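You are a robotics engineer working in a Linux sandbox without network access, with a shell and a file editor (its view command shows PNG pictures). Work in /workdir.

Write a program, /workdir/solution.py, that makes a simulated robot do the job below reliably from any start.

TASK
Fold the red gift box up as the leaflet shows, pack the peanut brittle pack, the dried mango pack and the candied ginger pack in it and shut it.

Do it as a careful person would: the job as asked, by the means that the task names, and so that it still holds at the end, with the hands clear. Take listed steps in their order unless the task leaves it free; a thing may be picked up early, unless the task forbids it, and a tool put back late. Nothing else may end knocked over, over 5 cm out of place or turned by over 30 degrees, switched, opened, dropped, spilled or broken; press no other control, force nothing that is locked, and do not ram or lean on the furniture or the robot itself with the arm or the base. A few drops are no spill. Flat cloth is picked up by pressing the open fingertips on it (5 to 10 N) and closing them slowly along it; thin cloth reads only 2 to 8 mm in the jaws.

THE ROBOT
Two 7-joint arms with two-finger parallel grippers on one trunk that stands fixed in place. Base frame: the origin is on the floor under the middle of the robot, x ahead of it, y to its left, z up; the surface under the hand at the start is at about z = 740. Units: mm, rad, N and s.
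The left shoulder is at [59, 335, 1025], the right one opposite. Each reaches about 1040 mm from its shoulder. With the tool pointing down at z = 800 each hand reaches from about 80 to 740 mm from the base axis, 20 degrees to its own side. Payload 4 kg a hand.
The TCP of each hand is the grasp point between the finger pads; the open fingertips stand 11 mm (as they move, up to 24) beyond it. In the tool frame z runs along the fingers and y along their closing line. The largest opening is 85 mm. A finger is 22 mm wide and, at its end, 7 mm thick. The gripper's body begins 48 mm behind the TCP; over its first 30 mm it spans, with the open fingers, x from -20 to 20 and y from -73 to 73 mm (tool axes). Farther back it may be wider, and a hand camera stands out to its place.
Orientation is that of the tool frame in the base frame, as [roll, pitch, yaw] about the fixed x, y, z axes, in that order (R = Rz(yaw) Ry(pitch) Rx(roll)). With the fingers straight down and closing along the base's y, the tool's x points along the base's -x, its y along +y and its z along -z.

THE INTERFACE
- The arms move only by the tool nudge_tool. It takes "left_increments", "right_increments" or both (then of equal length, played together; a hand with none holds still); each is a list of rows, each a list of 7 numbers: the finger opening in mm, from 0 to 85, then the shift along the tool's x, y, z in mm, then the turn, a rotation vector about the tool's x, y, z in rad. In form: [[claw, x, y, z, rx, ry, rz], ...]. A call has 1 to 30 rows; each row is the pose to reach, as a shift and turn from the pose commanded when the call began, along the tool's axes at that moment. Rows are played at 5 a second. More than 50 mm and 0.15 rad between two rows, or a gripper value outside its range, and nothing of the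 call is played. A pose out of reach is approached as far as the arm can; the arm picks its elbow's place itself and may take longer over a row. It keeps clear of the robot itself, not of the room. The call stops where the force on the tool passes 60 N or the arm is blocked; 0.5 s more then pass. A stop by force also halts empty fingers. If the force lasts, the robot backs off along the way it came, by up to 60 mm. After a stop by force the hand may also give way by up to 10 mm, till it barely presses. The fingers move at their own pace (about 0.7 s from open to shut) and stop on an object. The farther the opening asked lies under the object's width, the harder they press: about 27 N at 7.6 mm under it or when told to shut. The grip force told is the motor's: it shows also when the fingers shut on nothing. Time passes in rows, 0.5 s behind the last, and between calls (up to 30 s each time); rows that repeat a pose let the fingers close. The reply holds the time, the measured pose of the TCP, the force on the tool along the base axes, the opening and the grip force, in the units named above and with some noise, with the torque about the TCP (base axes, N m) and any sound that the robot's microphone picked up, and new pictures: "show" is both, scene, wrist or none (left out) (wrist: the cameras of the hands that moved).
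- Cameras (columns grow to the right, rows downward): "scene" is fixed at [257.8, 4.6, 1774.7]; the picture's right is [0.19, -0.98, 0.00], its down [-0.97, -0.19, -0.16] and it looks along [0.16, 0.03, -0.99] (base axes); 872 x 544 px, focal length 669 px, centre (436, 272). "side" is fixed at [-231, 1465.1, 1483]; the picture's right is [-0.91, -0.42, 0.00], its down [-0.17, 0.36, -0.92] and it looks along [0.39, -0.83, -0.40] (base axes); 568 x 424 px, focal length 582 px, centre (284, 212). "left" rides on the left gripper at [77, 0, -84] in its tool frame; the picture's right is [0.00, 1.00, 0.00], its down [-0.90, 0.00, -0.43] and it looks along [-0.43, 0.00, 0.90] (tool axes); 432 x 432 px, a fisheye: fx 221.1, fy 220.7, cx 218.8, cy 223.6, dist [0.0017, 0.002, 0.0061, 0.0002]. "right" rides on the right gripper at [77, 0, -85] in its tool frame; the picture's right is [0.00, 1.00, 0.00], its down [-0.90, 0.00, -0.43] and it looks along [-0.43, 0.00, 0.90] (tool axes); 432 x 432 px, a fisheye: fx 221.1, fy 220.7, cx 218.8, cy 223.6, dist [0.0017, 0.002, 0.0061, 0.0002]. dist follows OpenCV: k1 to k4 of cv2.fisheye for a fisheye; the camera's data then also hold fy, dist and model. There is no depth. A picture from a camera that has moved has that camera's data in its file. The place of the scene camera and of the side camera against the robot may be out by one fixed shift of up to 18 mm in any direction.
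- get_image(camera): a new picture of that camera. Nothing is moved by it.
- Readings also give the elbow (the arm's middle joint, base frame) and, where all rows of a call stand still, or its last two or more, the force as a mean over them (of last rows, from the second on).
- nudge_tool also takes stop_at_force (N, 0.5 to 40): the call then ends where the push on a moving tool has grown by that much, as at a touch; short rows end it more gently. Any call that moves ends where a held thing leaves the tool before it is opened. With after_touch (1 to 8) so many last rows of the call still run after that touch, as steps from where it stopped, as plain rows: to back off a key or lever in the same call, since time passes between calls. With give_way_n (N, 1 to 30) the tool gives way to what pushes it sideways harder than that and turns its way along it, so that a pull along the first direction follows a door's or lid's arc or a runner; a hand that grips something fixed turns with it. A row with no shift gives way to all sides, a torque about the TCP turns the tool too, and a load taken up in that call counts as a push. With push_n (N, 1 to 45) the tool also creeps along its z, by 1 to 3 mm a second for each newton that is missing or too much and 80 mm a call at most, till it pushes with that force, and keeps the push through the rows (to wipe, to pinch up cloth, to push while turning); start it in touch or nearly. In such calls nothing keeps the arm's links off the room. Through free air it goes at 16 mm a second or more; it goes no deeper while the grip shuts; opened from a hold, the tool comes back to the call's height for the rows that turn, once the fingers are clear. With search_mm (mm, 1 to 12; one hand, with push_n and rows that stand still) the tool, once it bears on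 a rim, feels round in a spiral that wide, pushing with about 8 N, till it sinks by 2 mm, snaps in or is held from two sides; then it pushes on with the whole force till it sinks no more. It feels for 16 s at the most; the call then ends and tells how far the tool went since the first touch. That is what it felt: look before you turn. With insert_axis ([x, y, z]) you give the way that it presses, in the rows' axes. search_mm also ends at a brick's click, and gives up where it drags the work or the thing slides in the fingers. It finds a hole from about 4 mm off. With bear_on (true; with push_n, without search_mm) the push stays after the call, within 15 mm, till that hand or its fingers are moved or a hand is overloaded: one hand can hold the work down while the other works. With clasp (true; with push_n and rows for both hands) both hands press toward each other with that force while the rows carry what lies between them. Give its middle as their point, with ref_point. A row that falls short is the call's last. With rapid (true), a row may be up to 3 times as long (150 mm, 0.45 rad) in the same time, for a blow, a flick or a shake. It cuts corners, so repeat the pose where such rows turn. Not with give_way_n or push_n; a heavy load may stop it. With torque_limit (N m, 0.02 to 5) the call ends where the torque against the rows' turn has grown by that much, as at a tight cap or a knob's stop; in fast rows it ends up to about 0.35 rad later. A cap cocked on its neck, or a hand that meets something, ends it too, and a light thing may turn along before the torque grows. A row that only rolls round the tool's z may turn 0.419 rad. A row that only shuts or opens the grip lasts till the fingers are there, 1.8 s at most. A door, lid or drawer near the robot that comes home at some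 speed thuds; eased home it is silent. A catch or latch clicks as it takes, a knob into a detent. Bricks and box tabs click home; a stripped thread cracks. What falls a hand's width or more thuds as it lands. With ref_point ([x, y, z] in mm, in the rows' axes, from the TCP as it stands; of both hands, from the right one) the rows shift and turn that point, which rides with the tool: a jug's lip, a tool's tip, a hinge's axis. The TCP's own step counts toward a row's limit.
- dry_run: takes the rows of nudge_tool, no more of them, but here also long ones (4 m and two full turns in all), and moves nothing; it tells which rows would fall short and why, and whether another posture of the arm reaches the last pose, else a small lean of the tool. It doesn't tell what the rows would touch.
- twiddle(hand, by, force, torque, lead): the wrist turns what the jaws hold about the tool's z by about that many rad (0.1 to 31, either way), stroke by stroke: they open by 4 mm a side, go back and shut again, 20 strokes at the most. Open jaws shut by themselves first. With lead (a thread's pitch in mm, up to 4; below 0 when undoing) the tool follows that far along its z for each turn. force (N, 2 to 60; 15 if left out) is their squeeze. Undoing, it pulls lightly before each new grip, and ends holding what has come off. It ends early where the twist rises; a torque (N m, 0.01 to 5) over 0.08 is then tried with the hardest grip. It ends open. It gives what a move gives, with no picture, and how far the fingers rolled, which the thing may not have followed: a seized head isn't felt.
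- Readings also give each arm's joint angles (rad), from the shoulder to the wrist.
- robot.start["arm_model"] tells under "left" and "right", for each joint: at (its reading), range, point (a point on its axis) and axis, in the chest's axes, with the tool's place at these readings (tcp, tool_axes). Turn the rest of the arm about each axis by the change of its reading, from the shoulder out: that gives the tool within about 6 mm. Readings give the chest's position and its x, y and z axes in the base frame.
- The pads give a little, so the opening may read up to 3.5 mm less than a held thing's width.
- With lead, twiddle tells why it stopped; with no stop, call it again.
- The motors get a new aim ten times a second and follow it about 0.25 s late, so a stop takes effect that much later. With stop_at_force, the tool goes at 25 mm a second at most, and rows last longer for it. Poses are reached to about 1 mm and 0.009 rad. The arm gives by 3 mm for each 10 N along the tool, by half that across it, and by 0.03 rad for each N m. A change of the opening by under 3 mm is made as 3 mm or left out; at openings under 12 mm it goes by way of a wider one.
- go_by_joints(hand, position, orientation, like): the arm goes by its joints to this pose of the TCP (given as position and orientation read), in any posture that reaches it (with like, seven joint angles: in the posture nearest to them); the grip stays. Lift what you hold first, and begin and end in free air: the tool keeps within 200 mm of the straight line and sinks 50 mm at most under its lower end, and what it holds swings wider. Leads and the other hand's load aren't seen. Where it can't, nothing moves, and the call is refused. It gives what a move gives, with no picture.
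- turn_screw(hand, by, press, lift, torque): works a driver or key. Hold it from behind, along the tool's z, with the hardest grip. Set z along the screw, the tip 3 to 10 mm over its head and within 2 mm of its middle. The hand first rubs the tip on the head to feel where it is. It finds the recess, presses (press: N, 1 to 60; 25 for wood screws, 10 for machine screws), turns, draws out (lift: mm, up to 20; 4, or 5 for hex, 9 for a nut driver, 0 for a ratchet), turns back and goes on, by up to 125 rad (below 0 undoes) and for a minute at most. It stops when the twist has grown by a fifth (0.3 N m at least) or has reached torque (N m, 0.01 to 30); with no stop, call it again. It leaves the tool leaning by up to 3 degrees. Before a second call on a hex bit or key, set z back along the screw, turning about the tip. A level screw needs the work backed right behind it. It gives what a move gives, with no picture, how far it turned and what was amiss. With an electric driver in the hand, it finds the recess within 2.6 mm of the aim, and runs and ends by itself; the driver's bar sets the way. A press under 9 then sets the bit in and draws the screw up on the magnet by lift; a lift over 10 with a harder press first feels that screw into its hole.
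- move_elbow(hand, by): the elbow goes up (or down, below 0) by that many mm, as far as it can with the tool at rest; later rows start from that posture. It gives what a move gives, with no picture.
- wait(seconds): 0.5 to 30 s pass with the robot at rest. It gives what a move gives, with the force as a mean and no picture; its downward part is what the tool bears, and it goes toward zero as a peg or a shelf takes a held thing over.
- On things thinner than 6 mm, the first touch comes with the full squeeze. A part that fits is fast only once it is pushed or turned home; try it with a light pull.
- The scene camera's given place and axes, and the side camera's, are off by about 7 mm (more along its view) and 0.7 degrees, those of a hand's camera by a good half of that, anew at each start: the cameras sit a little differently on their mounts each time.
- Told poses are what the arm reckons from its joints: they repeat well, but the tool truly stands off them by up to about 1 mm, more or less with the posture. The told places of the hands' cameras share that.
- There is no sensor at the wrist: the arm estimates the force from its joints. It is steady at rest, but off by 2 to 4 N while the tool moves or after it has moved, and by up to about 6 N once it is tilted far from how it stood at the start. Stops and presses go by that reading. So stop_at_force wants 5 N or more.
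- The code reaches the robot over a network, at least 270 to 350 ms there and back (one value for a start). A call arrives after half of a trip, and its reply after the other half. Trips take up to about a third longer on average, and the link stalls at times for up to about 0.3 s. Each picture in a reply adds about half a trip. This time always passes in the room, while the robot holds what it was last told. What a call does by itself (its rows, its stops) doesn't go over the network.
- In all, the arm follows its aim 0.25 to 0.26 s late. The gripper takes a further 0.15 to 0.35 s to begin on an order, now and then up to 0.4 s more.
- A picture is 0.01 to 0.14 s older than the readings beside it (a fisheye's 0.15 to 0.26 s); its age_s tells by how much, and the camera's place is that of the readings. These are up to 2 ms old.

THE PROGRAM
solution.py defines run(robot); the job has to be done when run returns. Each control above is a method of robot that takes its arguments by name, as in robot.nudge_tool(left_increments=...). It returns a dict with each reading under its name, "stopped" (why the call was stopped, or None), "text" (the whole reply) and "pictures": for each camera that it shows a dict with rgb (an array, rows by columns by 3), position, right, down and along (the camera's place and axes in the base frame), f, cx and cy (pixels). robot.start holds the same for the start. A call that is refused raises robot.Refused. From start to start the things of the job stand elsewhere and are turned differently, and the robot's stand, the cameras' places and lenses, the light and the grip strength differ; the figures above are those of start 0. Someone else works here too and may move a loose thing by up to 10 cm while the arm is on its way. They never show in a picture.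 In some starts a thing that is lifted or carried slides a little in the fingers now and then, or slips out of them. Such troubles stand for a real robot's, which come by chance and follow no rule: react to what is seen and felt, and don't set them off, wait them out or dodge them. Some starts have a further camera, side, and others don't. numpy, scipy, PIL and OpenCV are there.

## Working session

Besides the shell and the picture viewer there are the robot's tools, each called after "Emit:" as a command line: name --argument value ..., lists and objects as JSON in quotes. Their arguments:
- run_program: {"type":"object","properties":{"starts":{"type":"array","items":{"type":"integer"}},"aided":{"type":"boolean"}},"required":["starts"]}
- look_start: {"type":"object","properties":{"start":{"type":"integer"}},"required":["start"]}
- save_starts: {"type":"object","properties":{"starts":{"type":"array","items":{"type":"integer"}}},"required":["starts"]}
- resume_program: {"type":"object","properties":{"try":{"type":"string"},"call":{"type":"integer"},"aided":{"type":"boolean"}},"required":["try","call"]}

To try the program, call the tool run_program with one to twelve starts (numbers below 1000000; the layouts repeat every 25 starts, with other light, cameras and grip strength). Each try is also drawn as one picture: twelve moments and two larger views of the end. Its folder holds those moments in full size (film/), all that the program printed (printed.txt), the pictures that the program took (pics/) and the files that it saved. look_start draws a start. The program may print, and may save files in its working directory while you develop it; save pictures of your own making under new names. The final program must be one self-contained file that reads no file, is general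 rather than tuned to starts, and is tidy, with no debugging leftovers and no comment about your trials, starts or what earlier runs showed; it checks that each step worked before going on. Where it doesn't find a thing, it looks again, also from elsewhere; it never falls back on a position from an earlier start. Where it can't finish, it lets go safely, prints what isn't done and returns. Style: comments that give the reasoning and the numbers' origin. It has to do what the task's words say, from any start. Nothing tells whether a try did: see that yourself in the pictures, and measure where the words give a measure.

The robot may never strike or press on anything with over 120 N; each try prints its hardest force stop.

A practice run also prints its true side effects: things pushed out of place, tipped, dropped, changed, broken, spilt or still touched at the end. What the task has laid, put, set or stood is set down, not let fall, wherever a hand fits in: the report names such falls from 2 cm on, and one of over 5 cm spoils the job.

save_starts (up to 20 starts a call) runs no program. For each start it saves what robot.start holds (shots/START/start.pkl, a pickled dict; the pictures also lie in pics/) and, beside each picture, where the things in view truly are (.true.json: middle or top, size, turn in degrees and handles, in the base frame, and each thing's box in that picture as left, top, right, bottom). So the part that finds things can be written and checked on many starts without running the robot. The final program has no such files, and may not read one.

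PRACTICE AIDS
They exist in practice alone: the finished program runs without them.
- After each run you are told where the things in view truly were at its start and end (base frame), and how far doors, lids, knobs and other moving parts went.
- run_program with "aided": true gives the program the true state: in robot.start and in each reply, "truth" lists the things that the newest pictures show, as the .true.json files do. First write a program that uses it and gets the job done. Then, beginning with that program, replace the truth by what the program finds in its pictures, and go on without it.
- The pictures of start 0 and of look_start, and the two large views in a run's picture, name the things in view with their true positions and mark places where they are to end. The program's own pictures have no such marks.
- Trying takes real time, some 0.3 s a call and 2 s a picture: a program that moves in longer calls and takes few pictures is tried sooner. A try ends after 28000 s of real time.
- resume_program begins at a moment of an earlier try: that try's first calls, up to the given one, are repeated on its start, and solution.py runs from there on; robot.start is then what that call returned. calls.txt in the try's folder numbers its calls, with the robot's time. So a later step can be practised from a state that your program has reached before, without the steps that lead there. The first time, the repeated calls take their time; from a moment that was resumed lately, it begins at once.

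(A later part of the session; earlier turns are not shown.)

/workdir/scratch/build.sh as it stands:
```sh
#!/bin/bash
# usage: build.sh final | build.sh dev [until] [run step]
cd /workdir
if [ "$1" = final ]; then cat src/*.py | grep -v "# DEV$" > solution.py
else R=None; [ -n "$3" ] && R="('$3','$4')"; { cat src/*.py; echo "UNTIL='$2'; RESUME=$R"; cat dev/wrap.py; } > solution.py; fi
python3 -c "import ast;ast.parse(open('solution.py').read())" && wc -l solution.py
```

View /workdir/start0/pics/000_scene.png

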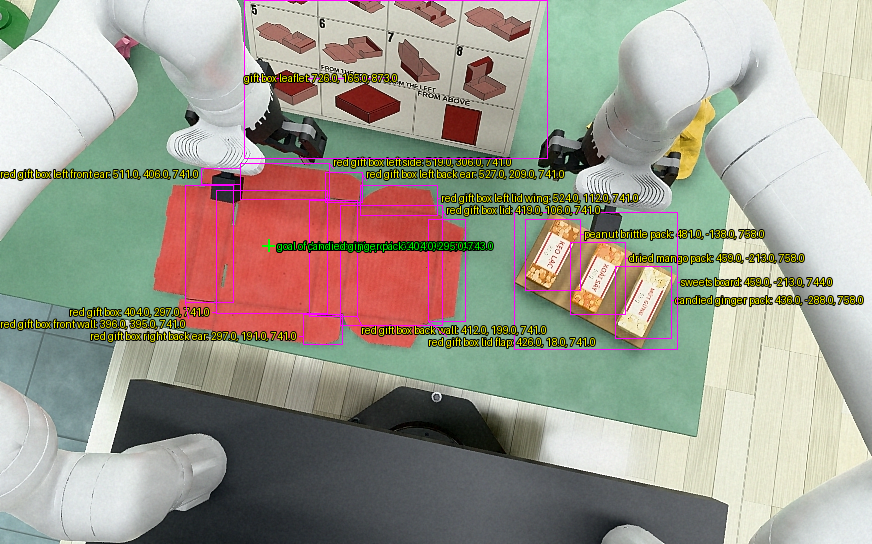

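```bash
cd /workdir && sed -n 1151,1230p runs/036_start0/solution.py; for s in 0 20 22 13 2 21; do echo "== $s"; grep -v "cost0.0[0-4] mv[0-9] e" runs/036_start$s/log.txt | tail -16 | cut -c1-190; done
```

```text
    def shut_lid(self, attempt):
        """The back finger pushes the lid over. The front finger first keeps the box from sliding, then guides
        the flap in behind the inner wall."""
        arms = self.arms

        def pusher(y, z, lean=55):                    # side on, so that its knuckles stay off the table
            return self.at((0, y, z), 90, (0, -lean))

        def push(wall, lid, radius, lean=55):         # the fingers are 22 wide, and the arm gives by about 5
            return pusher(*on_lid(wall, lid, radius, SKIN + 11 * abs(sin(wall + lid + lean)) - 5 * (lid > 20)), lean)

        def tucker(y, z):                             # (y, z) of the fingertip's corner
            return self.at((0, y - 2.5, z), 0, (0, 45), 0, (0, -1), TIP)

        arms.go({self.back: [pusher(-300, 170, 25), pusher(-310, 100, 45)],
                 self.front: [self.at((0, 120, 170), 0, (0, 30)), tucker(105, 80)]})
        self.check_unmoved()
        arms.move(self.front, [tucker(88, 42), tucker(76.5, 42)], step=20)
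        if self.box.angles['lid'] < 30:
            way = [pusher(-300, 13), pusher(-250, 13), push(20, 0, 110), push(30, 4, 108), push(42, 8, 105),
                   push(60, 12, 95), push(76, 16, 80), push(87, 22, 65), push(89, 35, 58), push(89, 48, 55, 50)]
        else:
            # It has been shut and has sprung open. The lid's crease is soft now, so the back wall itself is pushed.
            way = [pusher(-200, 30), pusher(-140, 16)] + [pusher(*on_lid(wall, 0, -12, SKIN + 11 * abs(sin(wall + 55)) - 3))
                                                          for wall in (40, 55, 70, 80, 90)]
            way += [pusher(-81, 50), push(90, 45, 8), push(90, 55, 20, 50), push(90, 60, 40, 45)]
        arms.move(self.back, way + [push(90, 60, 55, 45), push(90, 66, 55, 40)], step=16)
        self.peek('lid 66')  # DEV
        # Sliding up the flap as it pushes, the finger's friction holds the lid up while the flap bends.
        arms.move(self.front, [tucker(100, 46), tucker(100, 84), tucker(84, 80), tucker(70, 80), tucker(58, 82)], step=10)
        self.peek('tucked')  # DEV
        # The fingertip then stays just over the wall top and overhangs it, and the flap slides down past it.
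        arms.go({self.back: [push(90, lid, 55, 40) for lid in (68, 70, 72, 74, 76, 78, 80, 82, 82)],
                 self.front: [tucker(*spot) for spot in ((58, 78), (58, 74), (58, 70), (58.5, 66), (59, 62), (60, 62),
                                                         (61, 62), (62, 62), (62, 62))]})
        self.peek('lowered')  # DEV
        arms.move(self.front, [tucker(72, 63), tucker(92, 63), tucker(92, 42), tucker(76.5, 42)], step=10)
        self.peek('entered')  # DEV
        arms.move(self.back, [push(90, lid, radius, 35) for lid, radius in
                              ((86, 55), (88, 55), (87, 70), (87, 95), (90, 95), (93, 95), (95, 95), (95, 95))], step=10)
        self.peek('home')  # DEV
        arms.wait(5)
        arms.go({self.back: [push(90, lid, 95, 35) for lid in (92, 90, 88, 85, 82, 78, 72, 60)],
                 self.front: [tucker(76.5, 42)] * 5 + [tucker(85, 42), tucker(100, 50)]})

    def close_box(self):
        def angle(name):
            return self.box.angles[name]

        def shut():
            if angle('back wall') + angle('lid') < 165:
                return False
            self.stand_back(70, 190)                  # only from low down does a gap show over the walls
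            self.look({'back wall': 89, 'lid': 90}, {'back wall': 87, 'lid': 84})
            return angle('back wall') + angle('lid') > 174

        self.step('raising the back wall', self.raise_back_wall,
                  lambda: angle('back wall') + angle('lid') > 9 and angle('flap') > 57,
                  {'back wall': 15, 'lid': 2, 'flap': 70}, {'back wall': 15, 'lid': 2, 'flap': 40})
        self.box.angles.update({f'{end} back ear': 88 for end in ENDS.values()})
        self.step('shutting the lid', self.shut_lid, shut, {'back wall': 88, 'lid': 90, 'flap': 90},
                  {'back wall': 84, 'lid': 72, 'flap': 90}, {'back wall': 78, 'lid': 55, 'flap': 65},
                  {'back wall': 52, 'lid': 50, 'flap': 60}, height=280)

    def steps(self):
        return (self.survey, self.fold_sides, self.fold_ears, self.fold_front_wall, self.fold_flap_and_wings,
                self.pack, self.close_box)


def run(robot):
    job = Job(robot)
    todo = list(job.steps())
    try:
        while todo:
            todo[0]()
            todo.pop(0)
    except (Failed, Upset, robot.Refused) as reason:
        print(f'Stopped at {reason}. Not done:', ', '.join(step.__name__.replace('_', ' ') for step in todo))
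        job.put_down()
        job.arms.lift_off(TABLE + 200)
== 0
slid 0.49 [ 0.6 -0.2  1.2] [3.8 0.4]
placed [49.2] [(array([  24., -510.,   28.]), np.float64(0.86)), (array([   0., -583.,   33.]), np.float64(0.8))]
slid 0.69 [0. 0. 0.] [-0.  0.]
placed [-12.2  49.1] [(array([  -1., -584.,   29.]), np.float64(0.84))]
slid 0.74 [0.2 0.1 0.1] [-9.6 -0.2]
placed [-52.9  13.5  55.9] []
  . lifted c367 e [ 0.1 -1.  -0. ] tilt 1 ('F', [3, -3, -9], [-1, 0, -1]) fl=-4 wt=89 bw=83 Nbe=89 Fbe=89
  TEXT c369 right hand out of reach, approached as far as the arm can: row 14 (row 14: joint 6 at its end (1 is at the shoulder); short by 10.
  . refolded c371 e [ 0.6 -1.3  0.2] tilt 0 ('F', [0, -4, 0], [0, 0, 0]) fl=124 Nwg=94 Fwg=94
  . lid 66 c385 e [-0.3  1. ] tilt 0 ('F', [1, 2, -1], [-1, 1, -1]) ('F', [-1, -1, 3], [0, -1, 1]) L=70 fl=65 bw=90
  . tucked c388 e [0.7 0.9] tilt 0 ('F', [1, 4, -1], [0, 3, 0]) ('F', [0, -5, 6], [0, -3, 1]) fl=99 bw=89
  . lowered c391 e [0.7 0.9] tilt 0 ('F', [2, 4, -2], [0, 3, -1]) ('F', [-2, -5, 10], [1, -3, 6]) L=79 bw=90
  . entered c394 e [0.7 0.9] tilt 0 ('F', [-1, 1, 0], [-1, 1, 0]) ('F', [1, 1, 1], [0, -1, 0]) fl=92 L=88
  . home c397 e [0.2 0.8 0.3] tilt 0 ('F', [0, 1, -1], [-1, 1, 0]) ('F', [-2, -4, 12], [0, 0, 8]) L=92 fl=88
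DONE
end c406 t794
== 20
placed [] [(array([ -77., -424.,   28.]), np.float64(0.9)), (array([   0., -420.,   27.]), np.float64(0.88)), (array([  79., -417.,   25.]), np.float64(0.78))]
slid 0.68 [ 1.6  1.6 -1.4] [4.9 2.1]
placed [48.3] [(array([ -79., -423.,   27.]), np.float64(0.89)), (array([  -0., -420.,   27.]), np.float64(0.87))]
slid 0.74 [ 0.7  1.2 -1.4] [-0.1  0.6]
placed [-13.2  48.3] [(array([ -78., -424.,   27.]), np.float64(0.9))]
slid 0.82 [1.2 0.7 0.5] [-7.2 -0.8]
placed [-52.9  15.4  58. ] []
  . lifted c354 e [-0.3 -0.1 -0.3] tilt 1 ('F', [2, 0, -8], [0, -1, 0]) fl=-4 iw=91 wt=88 bw=82 Fbe=89 Nbe=89
  . refolded c358 e [-0.2  0.1 -0.1] tilt 0 ('F', [-1, -1, 2], [0, 1, 3]) fl=129 Fwg=94 Nwg=94 Fbe=82
  . lid 66 c372 e [-1.5  0. ] tilt 0 ('F', [1, 2, 0], [0, 0, 0]) ('F', [1, 1, 2], [0, 0, 0]) fl=70 L=72 bw=90 Fbe=90
  . tucked c375 e [-1.5  0. ] tilt 0 ('F', [0, 4, 0], [0, 1, -1]) ('F', [1, -3, 3], [1, -2, 0]) fl=100 bw=89
  . lowered c378 e [-0.4 -0.8] tilt 0 ('F', [1, 6, -3], [1, 2, -1]) ('F', [2, -7, 14], [1, -2, 5]) L=79 bw=90
  . entered c381 e [-0.4 -0.8] tilt 0 ('F', [1, -1, 1], [0, 0, -1]) ('F', [2, 2, 2], [0, 0, -1]) fl=92 L=88
  . home c384 e [-0.5 -1.   0.5] tilt 0 ('F', [0, -1, 1], [0, 0, -1]) ('F', [-1, -1, 13], [1, 2, 8]) L=92 fl=88
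DONE
end c393 t760
== 22
slid 0.66 [ 0.5  0.2 -0.4] [0.4 1.8]
placed [48.2] [(array([-119., -410.,   29.]), np.float64(0.88)), (array([ -77., -476.,   29.]), np.float64(0.86))]
slid 0.73 [0.1 0.2 0.4] [1.6 0.5]
placed [-13.7  48.4] [(array([-118., -410.,   29.]), np.float64(0.9))]
slid 0.81 [0.  0.3 0.4] [ 9.2 -0.1]
placed [-54.9  13.7  56.2] []
  . lifted c380 e [ 0.7 -1.  -0.7] tilt 0 ('F', [2, -1, -5], [0, -2, -2]) fl=-4 wt=89 bw=83 Nbe=89 Fbe=89
  TEXT c382 right hand out of reach, approached as far as the arm can: row 14 (row 14: joint 6 at its end (1 is at the shoulder); short by 10.
  . refolded c384 e [ 0.8 -1.4 -0.5] tilt 0 ('F', [0, 2, 1], [0, 0, 0]) fl=124 Nwg=90 Fwg=94
  . lid 66 c398 e [0.1 0.6] tilt 0 ('F', [0, 1, -1], [0, 1, -1]) ('F', [0, -2, 6], [-1, -1, -1]) fl=64 L=72 bw=90
  . tucked c401 e [0.1 0.6] tilt 0 ('F', [0, 4, 0], [1, 2, -1]) ('F', [-1, -4, 6], [-1, -3, -1]) fl=94 L=75 bw=88
  . lowered c404 e [0.1 0.6] tilt 0 ('F', [0, 2, 0], [0, 2, -1]) ('F', [-2, -3, 11], [0, -1, 4]) L=84
  . entered c407 e [0.1 0.6] tilt 0 ('F', [0, 3, -1], [1, 1, -1]) ('F', [-2, 1, 4], [-1, -1, -2]) L=92 fl=88
  . home c410 e [ 0.7  0.5 -0.2] tilt 0 ('F', [0, 2, -1], [0, 1, -1]) ('F', [-4, -3, 14], [-3, 1, 8]) bw=90
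DONE
end c419 t776
== 13
  STOP c334 stopped in row 3 (left hand): the arm was blocked; the commanded pose is now the
shutting the lid: stopped in row 3 (left hand): the arm was blocked; the commanded pose is now the measured one
  TEXT c335 the left forearm leant on something, up to 24 N
  STOP c335 stopped in row 5 (left hand): the arm was blocked; the commanded pose is now the
shutting the lid: stopped in row 5 (left hand): the arm was blocked; the commanded pose is now the measured one
  TEXT c336 the left forearm leant on something, up to 30 N
  STOP c336 stopped in row 4 (left hand): the arm was blocked; the commanded pose is now the
shutting the lid: stopped in row 4 (left hand): the arm was blocked; the commanded pose is now the measured one
  TEXT c337 the left forearm leant on something, up to 35 N
  STOP c337 stopped in row 5 (left hand): the arm was blocked; the commanded pose is now the
shutting the lid: stopped in row 5 (left hand): the arm was blocked; the commanded pose is now the measured one
  TEXT c338 the left forearm leant on something, up to 50 N
  STOP c338 stopped in row 4 (left hand): the arm was blocked; the commanded pose is now the
shutting the lid: stopped in row 4 (left hand): the arm was blocked; the commanded pose is now the measured one
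FAILED Failed('shutting the lid')
end c338 t665
== 2
  TEXT c410 the left forearm leant on something, up to 26 N
  STOP c410 stopped in row 18 (left hand): the arm was blocked; the commanded pose is now th
shutting the lid: stopped in row 18 (left hand): the arm was blocked; the commanded pose is now the measured one
  TEXT c415 the left forearm leant on something, up to 53 N
  STOP c415 stopped in row 18 (left hand): the arm was blocked; the commanded pose is now th
shutting the lid: stopped in row 18 (left hand): the arm was blocked; the commanded pose is now the measured one
  TEXT c420 the left forearm leant on something, up to 49 N
  STOP c420 stopped in row 18 (left hand): the arm was blocked; the commanded pose is now th
shutting the lid: stopped in row 18 (left hand): the arm was blocked; the commanded pose is now the measured one
  TEXT c425 the left forearm leant on something, up to 33 N
  STOP c425 stopped in row 18 (left hand): the arm was blocked; the commanded pose is now th
shutting the lid: stopped in row 18 (left hand): the arm was blocked; the commanded pose is now the measured one
  TEXT c426 the left forearm leant on something, up to 27 N
  TEXT c427 the left forearm leant on something, up to 7 N
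FAILED Failed('shutting the lid')
end c429 t878
== 21
  . lifted c371 e [ 0.2 -1.1 -0.8] tilt 0 ('F', [4, -1, -2], [-1, -4, -1]) fl=-3 bw=83 Nbe=89
  TEXT c373 right hand out of reach, approached as far as the arm can: row 11 (row 11: joint 4, 6 at its end (1 is at the shoulder); short by 
  . refolded c375 e [ 0.4 -1.4 -0.4] tilt 0 ('F', [4, 1, -1], [0, 0, 0]) fl=86 bw=32 Nbe=84
  . lifted c394 e [ 0.8 -1.4 -0.7] tilt 0 ('F', [5, 0, -1], [-1, -4, -2]) fl=-3 bw=83 Nbe=89
  TEXT c396 right hand out of reach, approached as far as the arm can: row 11 (row 11: joint 4, 6 at its end (1 is at the shoulder); short by 
  . refolded c398 e [ 1.4 -0.9 -0.6] tilt 0 ('F', [6, 1, -1], [0, 0, 0]) fl=86 bw=32 Nbe=84
  TEXT c415 right hand out of reach, approached as far as the arm can: row 19 (row 19: joint 4 at its end (1 is at the shoulder); short by 7.0
  . lifted c417 e [-0.3 -1.5 -0.6] tilt 1 ('F', [1, 0, -7], [0, 0, 0]) fl=-2 bw=82 Nbe=89
  TEXT c419 right hand out of reach, approached as far as the arm can: row 10 (row 10: joint 4, 6 at its end (1 is at the shoulder); short by 
  . refolded c421 e [ 0.2 -1.6  0. ] tilt 0 ('F', [5, -1, 2], [0, 0, 0]) fl=80 bw=35 Fbe=84
  TEXT c438 right hand out of reach, approached as far as the arm can: row 18 (row 18: joint 4 at its end (1 is at the shoulder); short by 7.0
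  . lifted c440 e [ 0.8 -0.6 -0.6] tilt 0 ('F', [5, 1, -3], [0, 0, 0]) fl=-2 bw=82 Fbe=89
  TEXT c442 right hand out of reach, approached as far as the arm can: row 10 (row 10: joint 4, 6 at its end (1 is at the shoulder); short by 
  . refolded c444 e [ 1.  -1.3 -0.3] tilt 0 ('F', [3, 0, 1], [0, 0, 0]) fl=78 L=2 bw=36 Nbe=84
FAILED Failed('raising the back wall')
end c450 t866
```

```bash
cd /workdir && cat scratch/pics.py scratch/last.sh; ls pics | head; ls shots | head -40; nproc; free -g
```

```text
"""pics.py run n n ... : the pictures taken at or just before those calls"""
import sys; sys.path.insert(0,'/workdir/scratch')
from ov import *
ims=[]
for a in sys.argv[1:]:
    if '_' in a: D=load(a); continue
    p=[p for p in D['pics'] if p['n']<=int(a)][-1]; im=p['pic']['rgb'][:,:,::-1].copy(); cv2.putText(im,str(p['n'])+p['cam'][0],(5,20),0,0.6,(0,255,255),2); ims.append(im)
k=3 if len(ims)>4 or len(ims)==3 else 2
while len(ims)%k: ims.append(ims[0]*0)
cv2.imwrite('/workdir/scratch/m.png',np.vstack([np.hstack(ims[i:i+k]) for i in range(0,len(ims),k)]))
#!/bin/bash
n=$(ls /workdir/runs | tail -1 | cut -d_ -f1); for d in /workdir/runs/${n}_*; do echo "# $d"; grep -v -E "${2:-^$}" $d/log.txt | cut -c1-170 | awk '/out of reach/{if(++k>3)next}1' | head -${1:-40}; done
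0
1
10
11
12
13
14
15
16
17
18
19
2
20
21
22
23
24
25
26
27
28
29
3
4
5
6
7
8
9
2
               total        used        free      shared  buff/cache   available
Mem:               3           0           3           0           0           3
Swap:              0           0           0
```

```bash
cd /workdir && cat scratch/relook.py scratch/evlook.py; grep -v "^  TEXT" runs/037_start4/log.txt | cut -c1-170 | head -40; scratch/build.sh dev none
```

```text
"""relook.py run call : redo a look offline and draw it"""
import sys; sys.path.insert(0,'/workdir/scratch')
from ov import *
exec(''.join(open(f).read() for f in sorted(glob.glob('/workdir/src/[ef]*.py'))))
np.set_printoptions(precision=1,suppress=True)
def relook(run,n,D=None,outcomes=None):
    D=D or load(run); L=[l for l in D['looks'] if l['n']<=n][-1]
    P=[p for p in D['pics'] if p['n']<=n][-2:]; V=[View(p['pic'],D['mounts'][p['cam']]) for p in P]
    w=Workplace.__new__(Workplace); w.box=Box(*L['pose'],L['mirror'],L['angles']); before=w.box.copy()
    w.look(*(L['outcomes'] if outcomes is None else outcomes),views=V)
    return before,w.box,V,P
if __name__=='__main__':
    ims=[]
    for a in sys.argv[1:]:
        if '_' in a: run=a; D=load(a); continue
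        b0,b,V,P=relook(run,int(a),D)
        print(a,b0.pose,b.pose,'cost %.3f'%b.cost(V),{k:round(v) for k,v in b.angles.items() if abs(v-b0.angles[k])>0.3})
        ims+=[draw(v,b) for v in V]
    k=2 if len(ims)<6 else 3
    cv2.imwrite('/workdir/scratch/m.png',np.vstack([np.hstack(ims[i:i+k]) for i in range(0,len(ims),k)]))
"""evlook.py tag stride runs... : redo recorded looks with the present src, compare with truth"""
import sys,os; os.environ['OMP_NUM_THREADS']='1'; os.environ['OPENBLAS_NUM_THREADS']='1'; sys.path.insert(0,'/workdir/scratch')
from relook import *
import multiprocessing as mp, time
cv2.setNumThreads(1)
def truth(P,box):
    T={}
    for p in P:
        for t in p['truth'] or []: T[t['name'].replace('red gift box ','')]=t
    m=box.mirror; ang={k.replace('lid wing','wing').replace('lid flap','flap').replace('left','far' if m>0 else 'near').replace('right','near' if m>0 else 'far'):t['now'] for k,t in T.items() if 'now' in t}
    pts=[(q,box.from_room(T[n]['pivot'])[:2]) for n,q in (('left side',(91.5*m,0)),('right side',(-91.5*m,0)),('front wall',(0,74.1)),('back wall',(0,-74.1))) if n in T and 'pivot' in T[n]]
    if len(pts)>=3:
        A=np.array([p[0] for p in pts],float); B=np.array([p[1] for p in pts],float); a=A-A.mean(0); q=B-B.mean(0)
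        return np.r_[B.mean(0)-A.mean(0),np.degrees(np.arctan2((a[:,0]*q[:,1]-a[:,1]*q[:,0]).sum(),(a*q).sum()))],ang
    if 'red gift box' in T: t=T['red gift box']; return np.r_[box.from_room(t['centre'])[:2],wrap(t['yaw']-box.pose[2],180)*m*0.7],ang
    return None,ang
def one(run):
    D=load(run); out=[]
    for k,L in enumerate(D['looks']):
        tray=L['angles']['front wall']>80
        if not tray and k%STRIDE: continue
        t=time.time()
        try: b0,b,V,P=relook(run,L['n'],D)
        except Upset: out.append((run,L['n'],tray,99,0,1,0,{},0)); continue
        e,ang=truth(P,b)
        if e is None: continue
        names={n for o in L['outcomes'] for n in o}
        out.append((run,L['n'],tray,np.hypot(*e[:2])+abs(e[2])*1.5,sum(len(v.edge) for v in V),b.cost(V),time.time()-t,{n:(b.angles[n],ang[n]) for n in names if n in ang},e))
    return out
if __name__=='__main__':
    STRIDE=int(sys.argv[2]); runs=[r.split('/')[-1] for a in sys.argv[3:] for r in sorted(glob.glob('/workdir/runs/'+a))]
    with mp.Pool(2) as pool: R=sum(pool.map(one,runs,1),[])
    pickle.dump(R,open('/tmp/ev_%s.pkl'%sys.argv[1],'wb'))
    for tray in (0,1):
        r=[x for x in R if x[2]==tray]; print('tray',tray,len(r),'err',np.percentile([x[3] for x in r],[50,90,97,100]),'edges',np.percentile([x[4] for x in r],[0,10,50]),'cost',np.round(np.percentile([x[5] for x in r],[50,90,100])*100),'t %.2f'%np.mean([x[6] for x in r]))
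    print([(x[0][2:].replace('_start','/'),x[1],round(x[3]),x[4],round(x[5],2)) for x in sorted(R,key=lambda x:-x[3])[:14]])
    A={}
    for x in R:
        for n,(a,t) in x[7].items(): A.setdefault(n.split()[-1] if 'wall' not in n else n,[]).append(abs(a-t))
    print({n:np.percentile(v,[50,90,100]).round().astype(int).tolist() for n,v in A.items()})
box [353.8 330.7   1. ] -1 board [ 332.2 -162.7  771.7] e [-0.   0.4  0.1] slack -88
 slide [353.8 330.7   1. ] [ 36.  -90.  -15.9] slack -88
 c24 t49 cost0.03 mv19 e0.1,1.0,-0.2 
 c47 t94 cost0.03 mv3 e-0.0,0.8,-0.1 Fs=86 Ffe=-41/-42 Fbe=-40
 c70 t140 cost0.03 mv1 e0.3,0.8,0.2 Ns=-37/83 Nfe=39/-41 Nbe=0/-42
folding the near side: the edge slid off the pad
 c91 t171 cost0.04 mv1 e0.3,0.3,0.2 
folding the near side: the edge slid off the pad
 c112 t203 cost0.03 mv2 e-0.0,0.7,-0.1 Ns=85/83 Nfe=-39/-40 Nbe=-37/-41
 c122 t215 cost0.02 mv2 e-0.1,2.5,0.3 
 c134 t246 cost0.03 mv3 e-0.2,0.7,0.1 Fbe=82/82 Ns=90/87 Nbe=82/81
 c155 t287 cost0.03 mv2 e-0.1,0.8,0.0 Ffe=82/83 Nfe=82/82
  . pinched c174 e [ 1.  -0.9  0.2] tilt 0 ('F', [0, -2, -2], [0, -2, 0]) iw=34 wt=3 Nbe=81 Fbe=82 fw=2 Ns=88 Fs=87 Nfe=82 Ffe=83
  . pulled c177 e [1.3 0.1 0.2] tilt 0 ('F', [0, 4, -4], [1, 2, -1]) iw=20 wt=0 fw=80 Ffe=88 Nfe=88 Ns=85
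 c183 t332 cost0.03 mv2 e0.4,1.0,0.2 fw=38/38 iw=17/24
  STOP c195 roll_inner_wall 30 (right hand): the held thing left the tool
  STOP c196 roll_inner_wall 6 (right hand): the held thing left the tool
  . tight 9.2 c200 e [ 0.9 -0.8  0.3] tilt 0 ('F', [0, -1, 1], [1, -1, 2]) Ffe=90 wt=58 iw=121 fw=91 Nfe=90 Ns=88
  . pressed 9.2 c207 e [ 0.3 -0.9 -0.1] tilt 0 ('F', [-2, -4, 38], [1, 0, 10]) wt=60 iw=119
  . eased 15.2 c210 e [ 0.3 -0.9 -0.1] tilt 0 ('F', [-2, -5, 35], [1, 0, 9]) wt=70 iw=109 Fs=88
  . pressed 9.2 c220 e [ 0.2 -0.2 -0.1] tilt 0 ('F', [-3, -5, 39], [1, 0, 11]) wt=64 iw=115
  . eased 15.2 c223 e [ 0.3  0.1 -0.3] tilt 0 ('F', [-1, -5, 32], [1, 0, 8]) wt=92 iw=89 Ns=89
 c229 t406 cost0.02 mv2 e0.0,1.3,-0.1 fw=88/89 wt=82/90 iw=97/89 Fs=92 Ffe=90/90 Nfe=90/90
 c251 t451 cost0.03 mv4 e-1.1,0.5,0.3 Fwg=96/95
  STOP c263 lift_edge 3 (left hand): the force on the tool passed its limit at 60 
folding the near wing: stopped in row 3 (left hand): the force on the tool passed its limit at 60 N (the readings are from after the stop)
 c267 t473 cost0.03 mv2 e-0.8,0.1,-0.2 
  STOP c275 hold 2 (right hand): the arm was blocked (hand on something outsi
folding the near wing: stopped in row 2 (right hand): the arm was blocked (hand on something outside)
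 c279 t491 cost0.05 mv2 e-0.5,0.5,0.2 
  STOP c287 hold 2 (right hand): the arm was blocked (hand on something outsi
folding the near wing: stopped in row 2 (right hand): the arm was blocked (hand on something outside)
 c291 t510 cost0.02 mv1 e-1.3,0.5,0.2 
  STOP c298 hold 2 (right hand): the arm was blocked (hand on something outsi
folding the near wing: stopped in row 2 (right hand): the arm was blocked (hand on something outside)
 c302 t528 cost0.03 mv2 e-0.7,0.6,0.1 
  STOP c309 hold 2 (right hand): the arm was blocked (hand on something outsi
folding the near wing: stopped in row 2 (right hand): the arm was blocked (hand on something outside)
 c313 t545 cost0.03 mv3 e-0.7,0.6,0.2 
FAILED Failed('folding the near wing')
1359 solution.py
```

```bash
cd /workdir && python3 scratch/relook.py 037_start4 70 91; sed -n '/^ c251/,$p' runs/037_start4/dbg.txt | head -30; grep -n "" runs/037_start4/calls.txt | sed -n 252,265p | cut -c1-260
```

```text
70 [389.3 245.2 -13.2] [390.1 245.8 -13.1] cost 0.018 {'near side': 84, 'near front ear': -41, 'near back ear': -42}
91 [388.9 245.6 -13. ] [389.1 246.3 -13.1] cost 0.020 {'near side': 84, 'near front ear': -41, 'near back ear': -42}
 c251 t451 cost0.03 mv4 e-1.1,0.5,0.3 Fwg=96/95
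 c254 t456 cost0.03 mv1 e-0.5,0.5,-0.0 
press depth 31 [-2.8 -5.7 22.5] [ 0.1 -7.1 29.1]
 c260 t462 cost0.02 mv1 e-0.9,0.4,0.4 
 c267 t473 cost0.03 mv2 e-0.8,0.1,-0.2 
 c270 t478 cost0.03 mv1 e-0.1,0.9,0.1 
press depth 31 [-4.5 -6.1 25.6] [ 0.3 -7.2 29.1]
 c279 t491 cost0.05 mv2 e-0.5,0.5,0.2 
 c282 t496 cost0.03 mv1 e-1.0,0.8,0.2 
press depth 31 [-6.8 -7.3 25.1] [ 0.4 -7.4 29. ]
 c291 t510 cost0.02 mv1 e-1.3,0.5,0.2 
 c294 t514 cost0.03 mv1 e-0.4,0.6,0.1 
press depth 31 [-4.8 -6.9 25.7] [ 0.4 -7.3 29.2]
 c302 t528 cost0.03 mv2 e-0.7,0.6,0.1 
 c305 t533 cost0.03 mv3 e0.7,0.3,-0.2 
press depth 31 [-3.2 -5.7 27. ] [ 0.1 -8.3 29.1]
 c313 t545 cost0.03 mv3 e-0.7,0.6,0.2 
252:252 455.5 s nudge_tool
253:253 455.8 s get_image
254:254 456.3 s get_image
255:255 457.7 s nudge_tool
256:256 459.1 s nudge_tool
257:257 460.7 s nudge_tool
258:258 461.9 s nudge_tool
259:259 462.1 s get_image
260:260 462.6 s get_image
261:261 464.4 s nudge_tool
262:262 465.9 s nudge_tool
263:263 467.5 s nudge_tool
264:264 469.7 s nudge_tool
265:265 473.1 s nudge_tool
```

View /workdir/scratch/m.png

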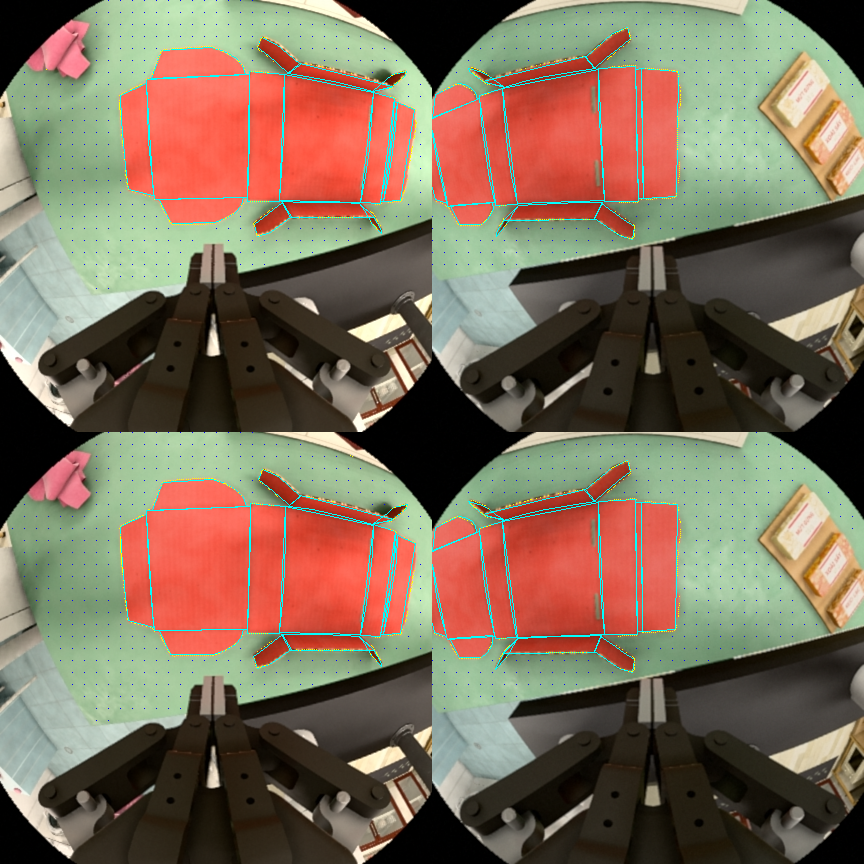

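```bash
cd /workdir && grep "TEXT" runs/037_start4/log.txt | cut -c1-170; cat scratch/sub.py; grep -v "^  TEXT" runs/037_start5/log.txt | tail -14 | cut -c1-170;  tail -32 runs/037_start5/dbg.txt | cut -c1-120; grep -h -o "[FN]wg=[0-9/]*" runs/03[67]*/log.txt | sort | uniq -c | sort -k2 | awk '{printf "%s(%s) ",$2,$1}'
```

```text
  TEXT c221 pinch heard: click, click
def sub(f,a,b):
    f='/workdir/'+f; s=open(f).read(); assert s.count(a)==1,(f,a[:70],s.count(a)); open(f,'w').write(s.replace(a,b))
def between(f,a,b,new):
    f='/workdir/'+f; s=open(f).read(); i=s.index(a); j=s.index(b,i) if b else len(s); open(f,'w').write(s[:i]+new+s[j:])
 c196 t366 cost0.00 mv8 e-0.5,1.7,0.0 fw=52/52 wt=45/40 iw=67/72 Ffe=90/86 Nfe=90/86
  STOP c207 roll_inner_wall 26 (left hand): the held thing left the tool
  STOP c208 roll_inner_wall 3 (left hand): the held thing left the tool
  . tight 9.2 c212 e [ 1.   2.1 -0. ] tilt 0 ('F', [1, 7, 0], [0, 2, 0]) wt=59 iw=120 bw=0
  . pressed 9.5 c220 e [ 1.3 -0.1 -1. ] tilt 2 ('F', [-9, -13, 38], [0, 5, 30]) wt=65 iw=115
  . eased 16.5 c223 e [ 1.   0.9 -1.6] tilt 4 ('F', [-6, -7, 32], [1, 8, 27]) wt=91 iw=90 Ns=89 Fs=89 bw=-2
 c229 t423 cost0.00 mv12 e-0.6,1.8,0.0 fw=88/89 wt=88/89 iw=103/90
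 c251 t468 cost0.01 mv3 e-1.6,0.8,0.2 Fwg=79
 c268 t506 cost0.01 mv3 e-1.9,0.8,0.2 Fwg=85
 c285 t543 cost0.01 mv2 e-1.5,0.9,0.3 
 c302 t581 cost0.01 mv3 e-2.1,0.5,0.3 
 c320 t620 cost0.01 mv3 e-2.2,0.6,0.4 
FAILED Failed('folding the far wing')
end c320 t620 elbow (625.0, 'raise_front_wall') end 788.0
 c149 t287 cost0.01 mv0 e0.4,0.5,0.7 
press depth 31 [ -6.4 -11.5  32.3] [-0.3  4.  29.1]
press depth 31 [ -8.  -10.5  32. ] [ 0.3  3.  28.2]
press depth 31 [ -6.9 -11.6  32.6] [ 0.7  2.8 27.8]
 c196 t366 cost0.00 mv8 e-0.5,1.7,0.0 fw=52/52 wt=45/40 iw=67/72 Ffe=90/86 Nfe=90/86
 c199 t370 cost0.01 mv1 e0.1,1.8,0.2 
press depth 31 [-7.7 -4.  33. ] [ 0.2  6.4 27.5]
 c205 t377 cost0.01 mv1 e0.5,1.9,0.2 
press depth 31 [ -9.5 -13.7  37.9] [ 0.1  5.3 29.8]
 c229 t423 cost0.00 mv12 e-0.6,1.8,0.0 fw=88/89 wt=88/89 iw=103/90
 c232 t428 cost0.02 mv1 e-0.9,1.5,0.0 
press depth 17 [-3.2  1.3 32.9] [-1.1 -3.5 14.3]
 c238 t435 cost0.02 mv1 e-0.5,1.8,-0.1 
lift right u 10 F 12 lag 7.2
lift right u 11 F 12 lag 8.5
 c251 t468 cost0.01 mv3 e-1.6,0.8,0.2 Fwg=79
 c254 t473 cost0.02 mv2 e-0.5,1.5,-0.1 Fwg=79/74
press depth 18 [-4.6 -2.3 32. ] [-1.2 -4.5 14.8]
 c260 t480 cost0.03 mv1 e-0.1,1.7,-0.1 
 c268 t506 cost0.01 mv3 e-1.9,0.8,0.2 Fwg=85
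 c271 t512 cost0.02 mv2 e-0.6,1.5,-0.1 Fwg=85/81
press depth 19 [-3.7  1.5 33.9] [ 0.1 -3.8 15.8]
 c277 t518 cost0.02 mv0 e-0.1,1.6,-0.0 
 c285 t543 cost0.01 mv2 e-1.5,0.9,0.3 
 c288 t548 cost0.02 mv2 e-0.7,1.7,-0.1 
press depth 19 [-2.1 -1.9 33.4] [-0.5 -3.6 15.2]
 c294 t555 cost0.02 mv0 e-0.6,1.8,-0.1 
 c302 t581 cost0.01 mv3 e-2.1,0.5,0.3 
 c305 t586 cost0.02 mv2 e-0.8,1.2,0.0 
press depth 19 [-3.8  0.  34.3] [-0.5 -4.3 16.2]
 c312 t594 cost0.02 mv0 e-0.8,1.4,-0.1 
 c320 t620 cost0.01 mv3 e-2.2,0.6,0.4 
Fwg=101/102(1) Fwg=101/96(1) Fwg=102(1) Fwg=102/95(1) Fwg=103(2) Fwg=161(1) Fwg=162(2) Fwg=170(2) Fwg=171(1) Fwg=79(3) Fwg=85(1) Fwg=93(1) Fwg=94(3) Fwg=95(3) Fwg=96(1) Fwg=96/102(1) Fwg=96/94(1) Fwg=96/95(1) Fwg=96/96(1) Fwg=97(1) Fwg=98(1) Fwg=98/94(1) Fwg=99(2) Fwg=99/101(1) Nwg=100/96(1) Nwg=102(3) Nwg=104(2) Nwg=107(1) Nwg=160(1) Nwg=161(1) Nwg=162(1) Nwg=170(3) Nwg=90(1) Nwg=92(1) Nwg=92/90(1) Nwg=93(1) Nwg=94(2) Nwg=96(1) Nwg=96/102(1) Nwg=96/92(1) Nwg=96/93(1) Nwg=96/94(3) Nwg=97/94(1) Nwg=97/96(1) Nwg=98/102(2) Nwg=98/104(1) Nwg=98/110(1) Nwg=98/95(2) Nwg=98/96(1) 
```

```bash
cd /workdir && ls runs/037_start5 runs/037_start5/film; for r in 031_start5 032_start5 033_start5 034_start5; do echo "# $r"; grep -i -E "wg|wing" runs/$r/log.txt | cut -c1-200 | head -8; done; cat runs/037_start5/printed.txt | tail -40 | cut -c1-250; python3 scratch/pics.py 037_start5 250 251 259 260
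```

```text
runs/037_start5:
calls.txt
ck_fold_ears.pkl
ck_fold_front_wall.pkl
ck_fold_sides.pkl
ck_fold_wings.pkl
ck_survey.pkl
cks.txt
data.pkl
dbg.txt
film
film.png
log.txt
pics
printed.txt
solution.py

runs/037_start5/film:
00_0s.png
01_31s.png
02_66s.png
03_94s.png
04_117s.png
05_151s.png
06_205s.png
07_254s.png
08_318s.png
09_392s.png
10_515s.png
11_621s.png
# 031_start5
# 032_start5
# 033_start5
# 034_start5
 c397 t724 cost0.01 mv2 e-1.3,0.9,0.1 Nwg=96/94
 c417 t764 cost0.01 mv2 e-1.6,0.7,0.2 Fwg=97
  . refolded c505 e [-0.8 -0.3  0.1] tilt 0 ('F', [-2, -4, 2], [0, 0, 5]) fl=129 Nwg=94 Fwg=93 Fbe=83
  . lid 66 c552 e [ 5.1 17.5] tilt 0 ('F', [2, 20, 2], [1, 14, 2]) ('F', [-6, -30, 39], [8, -7, 31]) fw=91 Nwg=92 Fwg=90 bw=68 Nbe=111
  . tucked c555 e [ 4.3 12.5] tilt 0 ('F', [2, 2, 1], [0, 0, 0]) ('F', [-2, -2, 3], [0, -1, 2]) fl=112 L=65 wt=82 bw=83 Nbe=89 Nwg=94
  . entered c561 e [ 4.2 11.   2.7] tilt 0 ('F', [0, 1, 2], [0, 1, 0]) ('F', [-1, -1, 3], [0, 0, 1]) L=77 fl=70 Fwg=93 Ns=92
  . pressed c564 e [ 4.2 11.   2.7] tilt 0 ('F', [0, 1, 2], [0, 0, 0]) ('F', [-3, -1, 10], [-1, 2, 9]) L=85 bw=90 fl=45 Nwg=91 Fwg=89
 c573 t1059 cost0.02 mv21 e-1.1,1.0,0.4 fl=39/33 Fwg=97/90 Ns=90/92
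```

View /workdir/scratch/m.png

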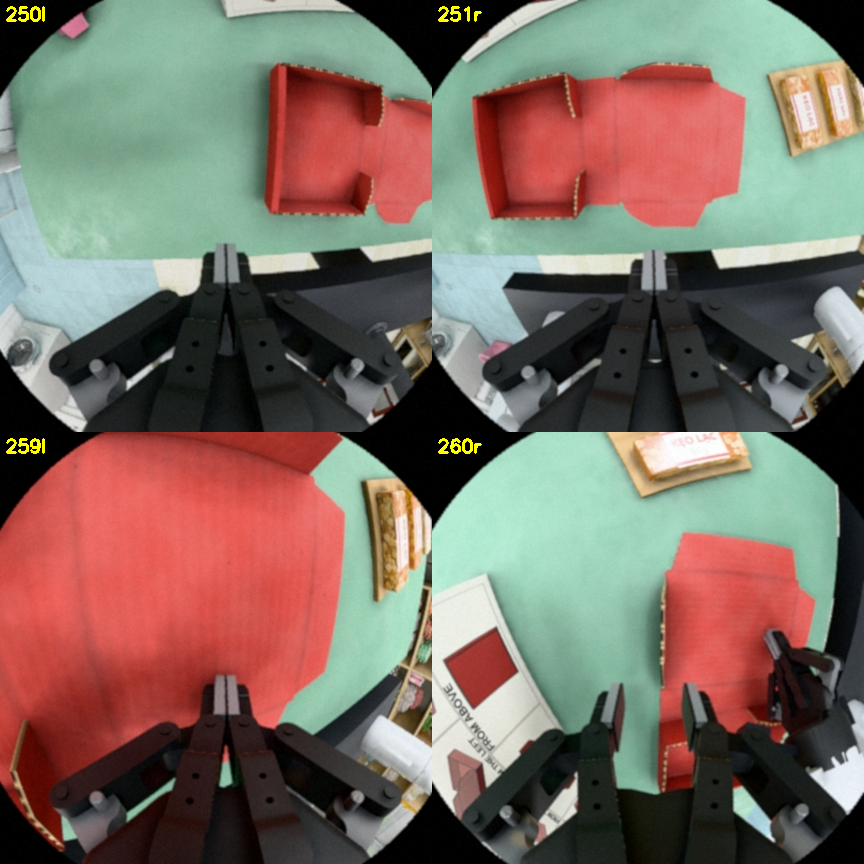

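```bash
cd /workdir && cat scratch/pk.py; for s in 16 2 13 18; do echo "# $s"; python3 scratch/pk.py runs/037_start$s 2>&1 | cut -c1-200 | head -14; grep -E "^(placed|slid)" runs/037_start$s/dbg.txt | cut -c1-150; done
```

```text
import sys,pickle,numpy as np
D=pickle.load(open(sys.argv[1]+'/data.pkl','rb')); last=None
for d in D['pics']:
    T={t['name']:t for t in d['truth'] or []}
    if 'red gift box' not in T: continue
    b=T['red gift box']; a=np.radians(b['yaw']); R=np.array([[np.cos(a),-np.sin(a)],[np.sin(a),np.cos(a)]])
    if R[0,0]<0: R=-R
    s=' '.join('%s(%.0f,%.0f,%.0f|%.0f,%s)'%(n[0],*((np.array(t['centre'][:2])-b['centre'][:2])@R),t['centre'][2]-740,(t['yaw']-b['yaw'])%180-90,t.get('tilt')) for n,t in sorted(T.items()) if n.endswith('pack') and np.hypot(*(np.array(t['centre'][:2])-b['centre'][:2]))<200)
    if s and s!=last: print(d['n'],d['cam'],np.round(b['centre'][:2]),s); last=s
# 16
254 left [523. 128.] p(45,3,64|-1,5)
255 right [523. 128.] p(45,3,65|-1,5)
262 left [523. 128.] p(47,0,13|-1,0)
277 left [523. 128.] d(-15,5,65|0,0) p(47,0,13|-1,0)
278 right [523. 128.] d(-15,4,65|0,0) p(47,0,13|-1,0)
285 left [523. 128.] d(-14,1,13|0,0) p(47,0,13|-1,0)
298 right [523. 128.] d(9,2,13|0,0) p(51,0,13|0,0)
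304 left [523. 128.] c(-56,2,69|0,12) d(9,2,13|0,0) p(51,0,13|0,0)
312 left [522. 128.] c(-56,3,13|0,0) d(9,2,13|0,0) p(51,0,13|0,0)
321 left [522. 128.] c(-56,3,13|0,0) d(10,3,13|0,0) p(52,0,13|0,0)
325 left [518. 144.] c(-56,8,13|0,0) d(13,-13,13|1,0) p(55,4,13|1,0)
331 left [518. 144.] c(-56,8,13|0,0) d(13,-12,13|0,0) p(55,3,13|0,0)
348 left [518. 142.] c(-56,8,13|0,0) d(13,-12,13|1,0) p(55,4,13|1,0)
356 left [518. 144.] c(-56,8,13|0,0) d(13,-12,13|0,0) p(55,4,13|0,0)
placed [] [(array([-56., 328.,  28.]), np.float64(0.9)), (array([ 18., 356.,  28.]), np.float64(0.86)), (array([-128.,  300.,   31.]), np.float64(0.85
slid 0.65 [ 0.6  4.  -4.8] [-0.8  3.1]
placed [45.8] [(array([-58., 328.,  29.]), np.float64(0.9)), (array([ 16., 356.,  28.]), np.float64(0.85))]
slid 0.78 [ 0.2  2.9 -2.8] [-4.1  1.8]
placed [-14.3  46.2] [(array([ 17., 356.,  28.]), np.float64(0.86))]
slid 0.82 [ 0.4 -0.2 -0.2] [-8.9 -1.7]
placed [-55.9   9.1  51.7] []
# 2
258 left [392. 251.] p(48,3,67|1,5)
259 right [392. 251.] p(49,2,67|1,5)
266 left [392. 251.] p(48,-0,13|0,0)
281 left [392. 251.] d(-13,2,67|0,1) p(48,-0,13|0,0)
282 right [392. 251.] d(-12,3,67|0,1) p(48,-0,13|0,0)
289 left [392. 251.] d(-14,2,13|0,0) p(48,-0,13|0,0)
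302 right [392. 251.] d(12,2,13|0,0) p(54,0,13|0,0)
308 left [392. 251.] c(-52,1,74|1,12) d(12,2,13|0,0) p(54,0,13|0,0)
316 left [392. 251.] c(-56,1,13|0,0) d(12,2,13|0,0) p(54,0,13|0,0)
325 left [392. 251.] c(-56,1,13|0,0) d(12,3,13|0,0) p(54,0,13|0,0)
329 left [392. 252.] c(-56,0,14|1,1) d(12,2,14|1,1) p(54,0,14|1,1)
335 left [392. 251.] c(-56,1,13|0,0) d(12,2,13|1,0) p(54,0,13|0,0)
353 left [392. 250.] c(-57,1,13|0,0) d(12,2,13|1,0) p(54,0,13|0,0)
361 left [393. 251.] c(-58,-12,13|-2,0) d(12,2,13|1,0) p(57,-12,13|2,0)
placed [] [(array([ 53., 405.,  26.]), np.float64(0.84)), (array([-23., 389.,  28.]), np.float64(0.81)), (array([131., 420.,  25.]), np.float64(0.75))
slid 0.69 [ 0.7  1.3 -1.6] [2.8 1.1]
placed [46.9] [(array([ 53., 405.,  26.]), np.float64(0.85)), (array([130., 421.,  25.]), np.float64(0.77))]
slid 0.74 [ 0.2  0.6 -0.5] [-0.4  0.6]
placed [-15.4  46.7] [(array([130., 420.,  24.]), np.float64(0.77))]
slid 0.84 [ 0.7 -0.1  0.8] [-10.6   0.4]
placed [-56.9  10.2  52.9] [(array([-51.,  -3.,  40.]), np.float64(0.85))]
# 13
269 left [476.  73.] p(46,4,68|1,5)
277 left [476.  73.] p(40,-5,13|-4,0)
290 right [477.  73.] p(45,-4,13|-5,0)
296 left [477.  73.] d(-16,3,66|0,0) p(45,-4,13|-5,0)
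304 left [477.  73.] d(-12,3,13|1,0) p(46,-4,13|-5,0)
317 right [477.  73.] d(9,2,13|-6,0) p(51,-5,13|-6,0)
323 left [476.  78.] c(-57,-7,65|2,12) d(10,1,13|-5,0) p(52,-6,13|-5,0)
331 left [476.  78.] c(-55,-2,13|1,0) d(10,1,13|-5,0) p(52,-6,13|-5,0)
344 left [476.  80.] c(-55,-1,13|0,0) d(10,1,13|-6,0) p(52,-6,13|-6,0)
345 right [476.  80.] c(-55,-1,14|0,0) d(10,1,13|-6,0) p(52,-6,13|-6,0)
350 left [477.  80.] c(-56,-3,13|1,0) d(8,-1,13|-5,0) p(51,-6,13|-5,0)
367 left [476.  79.] c(-55,-2,13|1,0) d(9,-0,13|-5,0) p(52,-6,13|-5,0)
375 left [479.  83.] c(-57,-12,13|-2,0) d(8,-1,13|-6,0) p(52,-12,13|-6,0)
384 left [479.  82.] c(-57,-11,13|-2,0) d(8,-0,13|-6,0) p(52,-11,13|-6,0)
placed [] [(array([120., 468.,  28.]), np.float64(0.84)), (array([ 90., 396.,  27.]), np.float64(0.8)), (array([150., 540.,  33.]), np.float64(0.73))]
slid 0.69 [0. 0. 0.] [-5.  0.]
placed [38.4] [(array([121., 468.,  28.]), np.float64(0.84)), (array([151., 540.,  32.]), np.float64(0.74))]
slid 0.73 [0. 0. 0.] [ 0. -0.]
placed [-13.4  45. ] [(array([151., 539.,  33.]), np.float64(0.71))]
slid 0.61 [0.4 0.6 0.6] [10.5 -0. ]
placed [-54.9  10.2  52.9] []
# 18
281 left [379. 111.] p(45,-5,65|-1,5)
282 right [379. 111.] p(45,-5,66|-1,5)
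289 left [380. 111.] p(47,-5,13|0,0)
304 left [380. 111.] d(-14,-4,61|0,2) p(47,-5,13|0,0)
312 left [380. 111.] d(-14,-5,13|0,0) p(47,-5,13|0,0)
325 right [380. 111.] d(10,-4,13|0,0) p(53,-4,13|0,0)
331 left [380. 111.] c(-55,-4,70|-1,12) d(10,-4,13|0,0) p(53,-4,13|0,0)
339 left [380. 111.] c(-55,-4,13|0,0) d(10,-4,13|0,0) p(53,-4,13|0,0)
352 left [379. 110.] c(-54,-4,13|0,0) d(10,-4,13|0,0) p(53,-4,13|0,0)
353 right [379. 110.] c(-54,-4,14|0,0) d(10,-4,13|0,0) p(53,-4,14|0,0)
358 left [380. 110.] c(-55,-4,13|0,0) d(9,-2,13|0,0) p(52,-4,13|0,0)
376 left [380. 111.] c(-55,-4,13|0,0) d(9,-3,13|0,0) p(52,-5,13|0,0)
384 left [382. 115.] c(-59,12,13|1,0) d(9,-3,13|0,0) p(57,12,13|0,0)
387 left [382. 115.] c(-59,12,13|1,0) d(9,-3,13|0,0) p(57,13,13|0,0)
placed [] [(array([  -3., -416.,   26.]), np.float64(0.83)), (array([ -79., -401.,   29.]), np.float64(0.83)), (array([  75., -433.,   24.]), np.float
slid 0.68 [ 0.2  0.3 -0.4] [ 2.9 -0.7]
placed [46.1] [(array([  -4., -417.,   26.]), np.float64(0.85)), (array([  74., -431.,   26.]), np.float64(0.76))]
slid 0.62 [ 0.3  0.5 -0.6] [-0.6  0.3]
placed [-14.5  46. ] [(array([  74., -433.,   24.]), np.float64(0.79))]
slid 0.79 [0. 0. 0.] [-12.   0.]
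placed [-55.8   9.5  52. ] []
```

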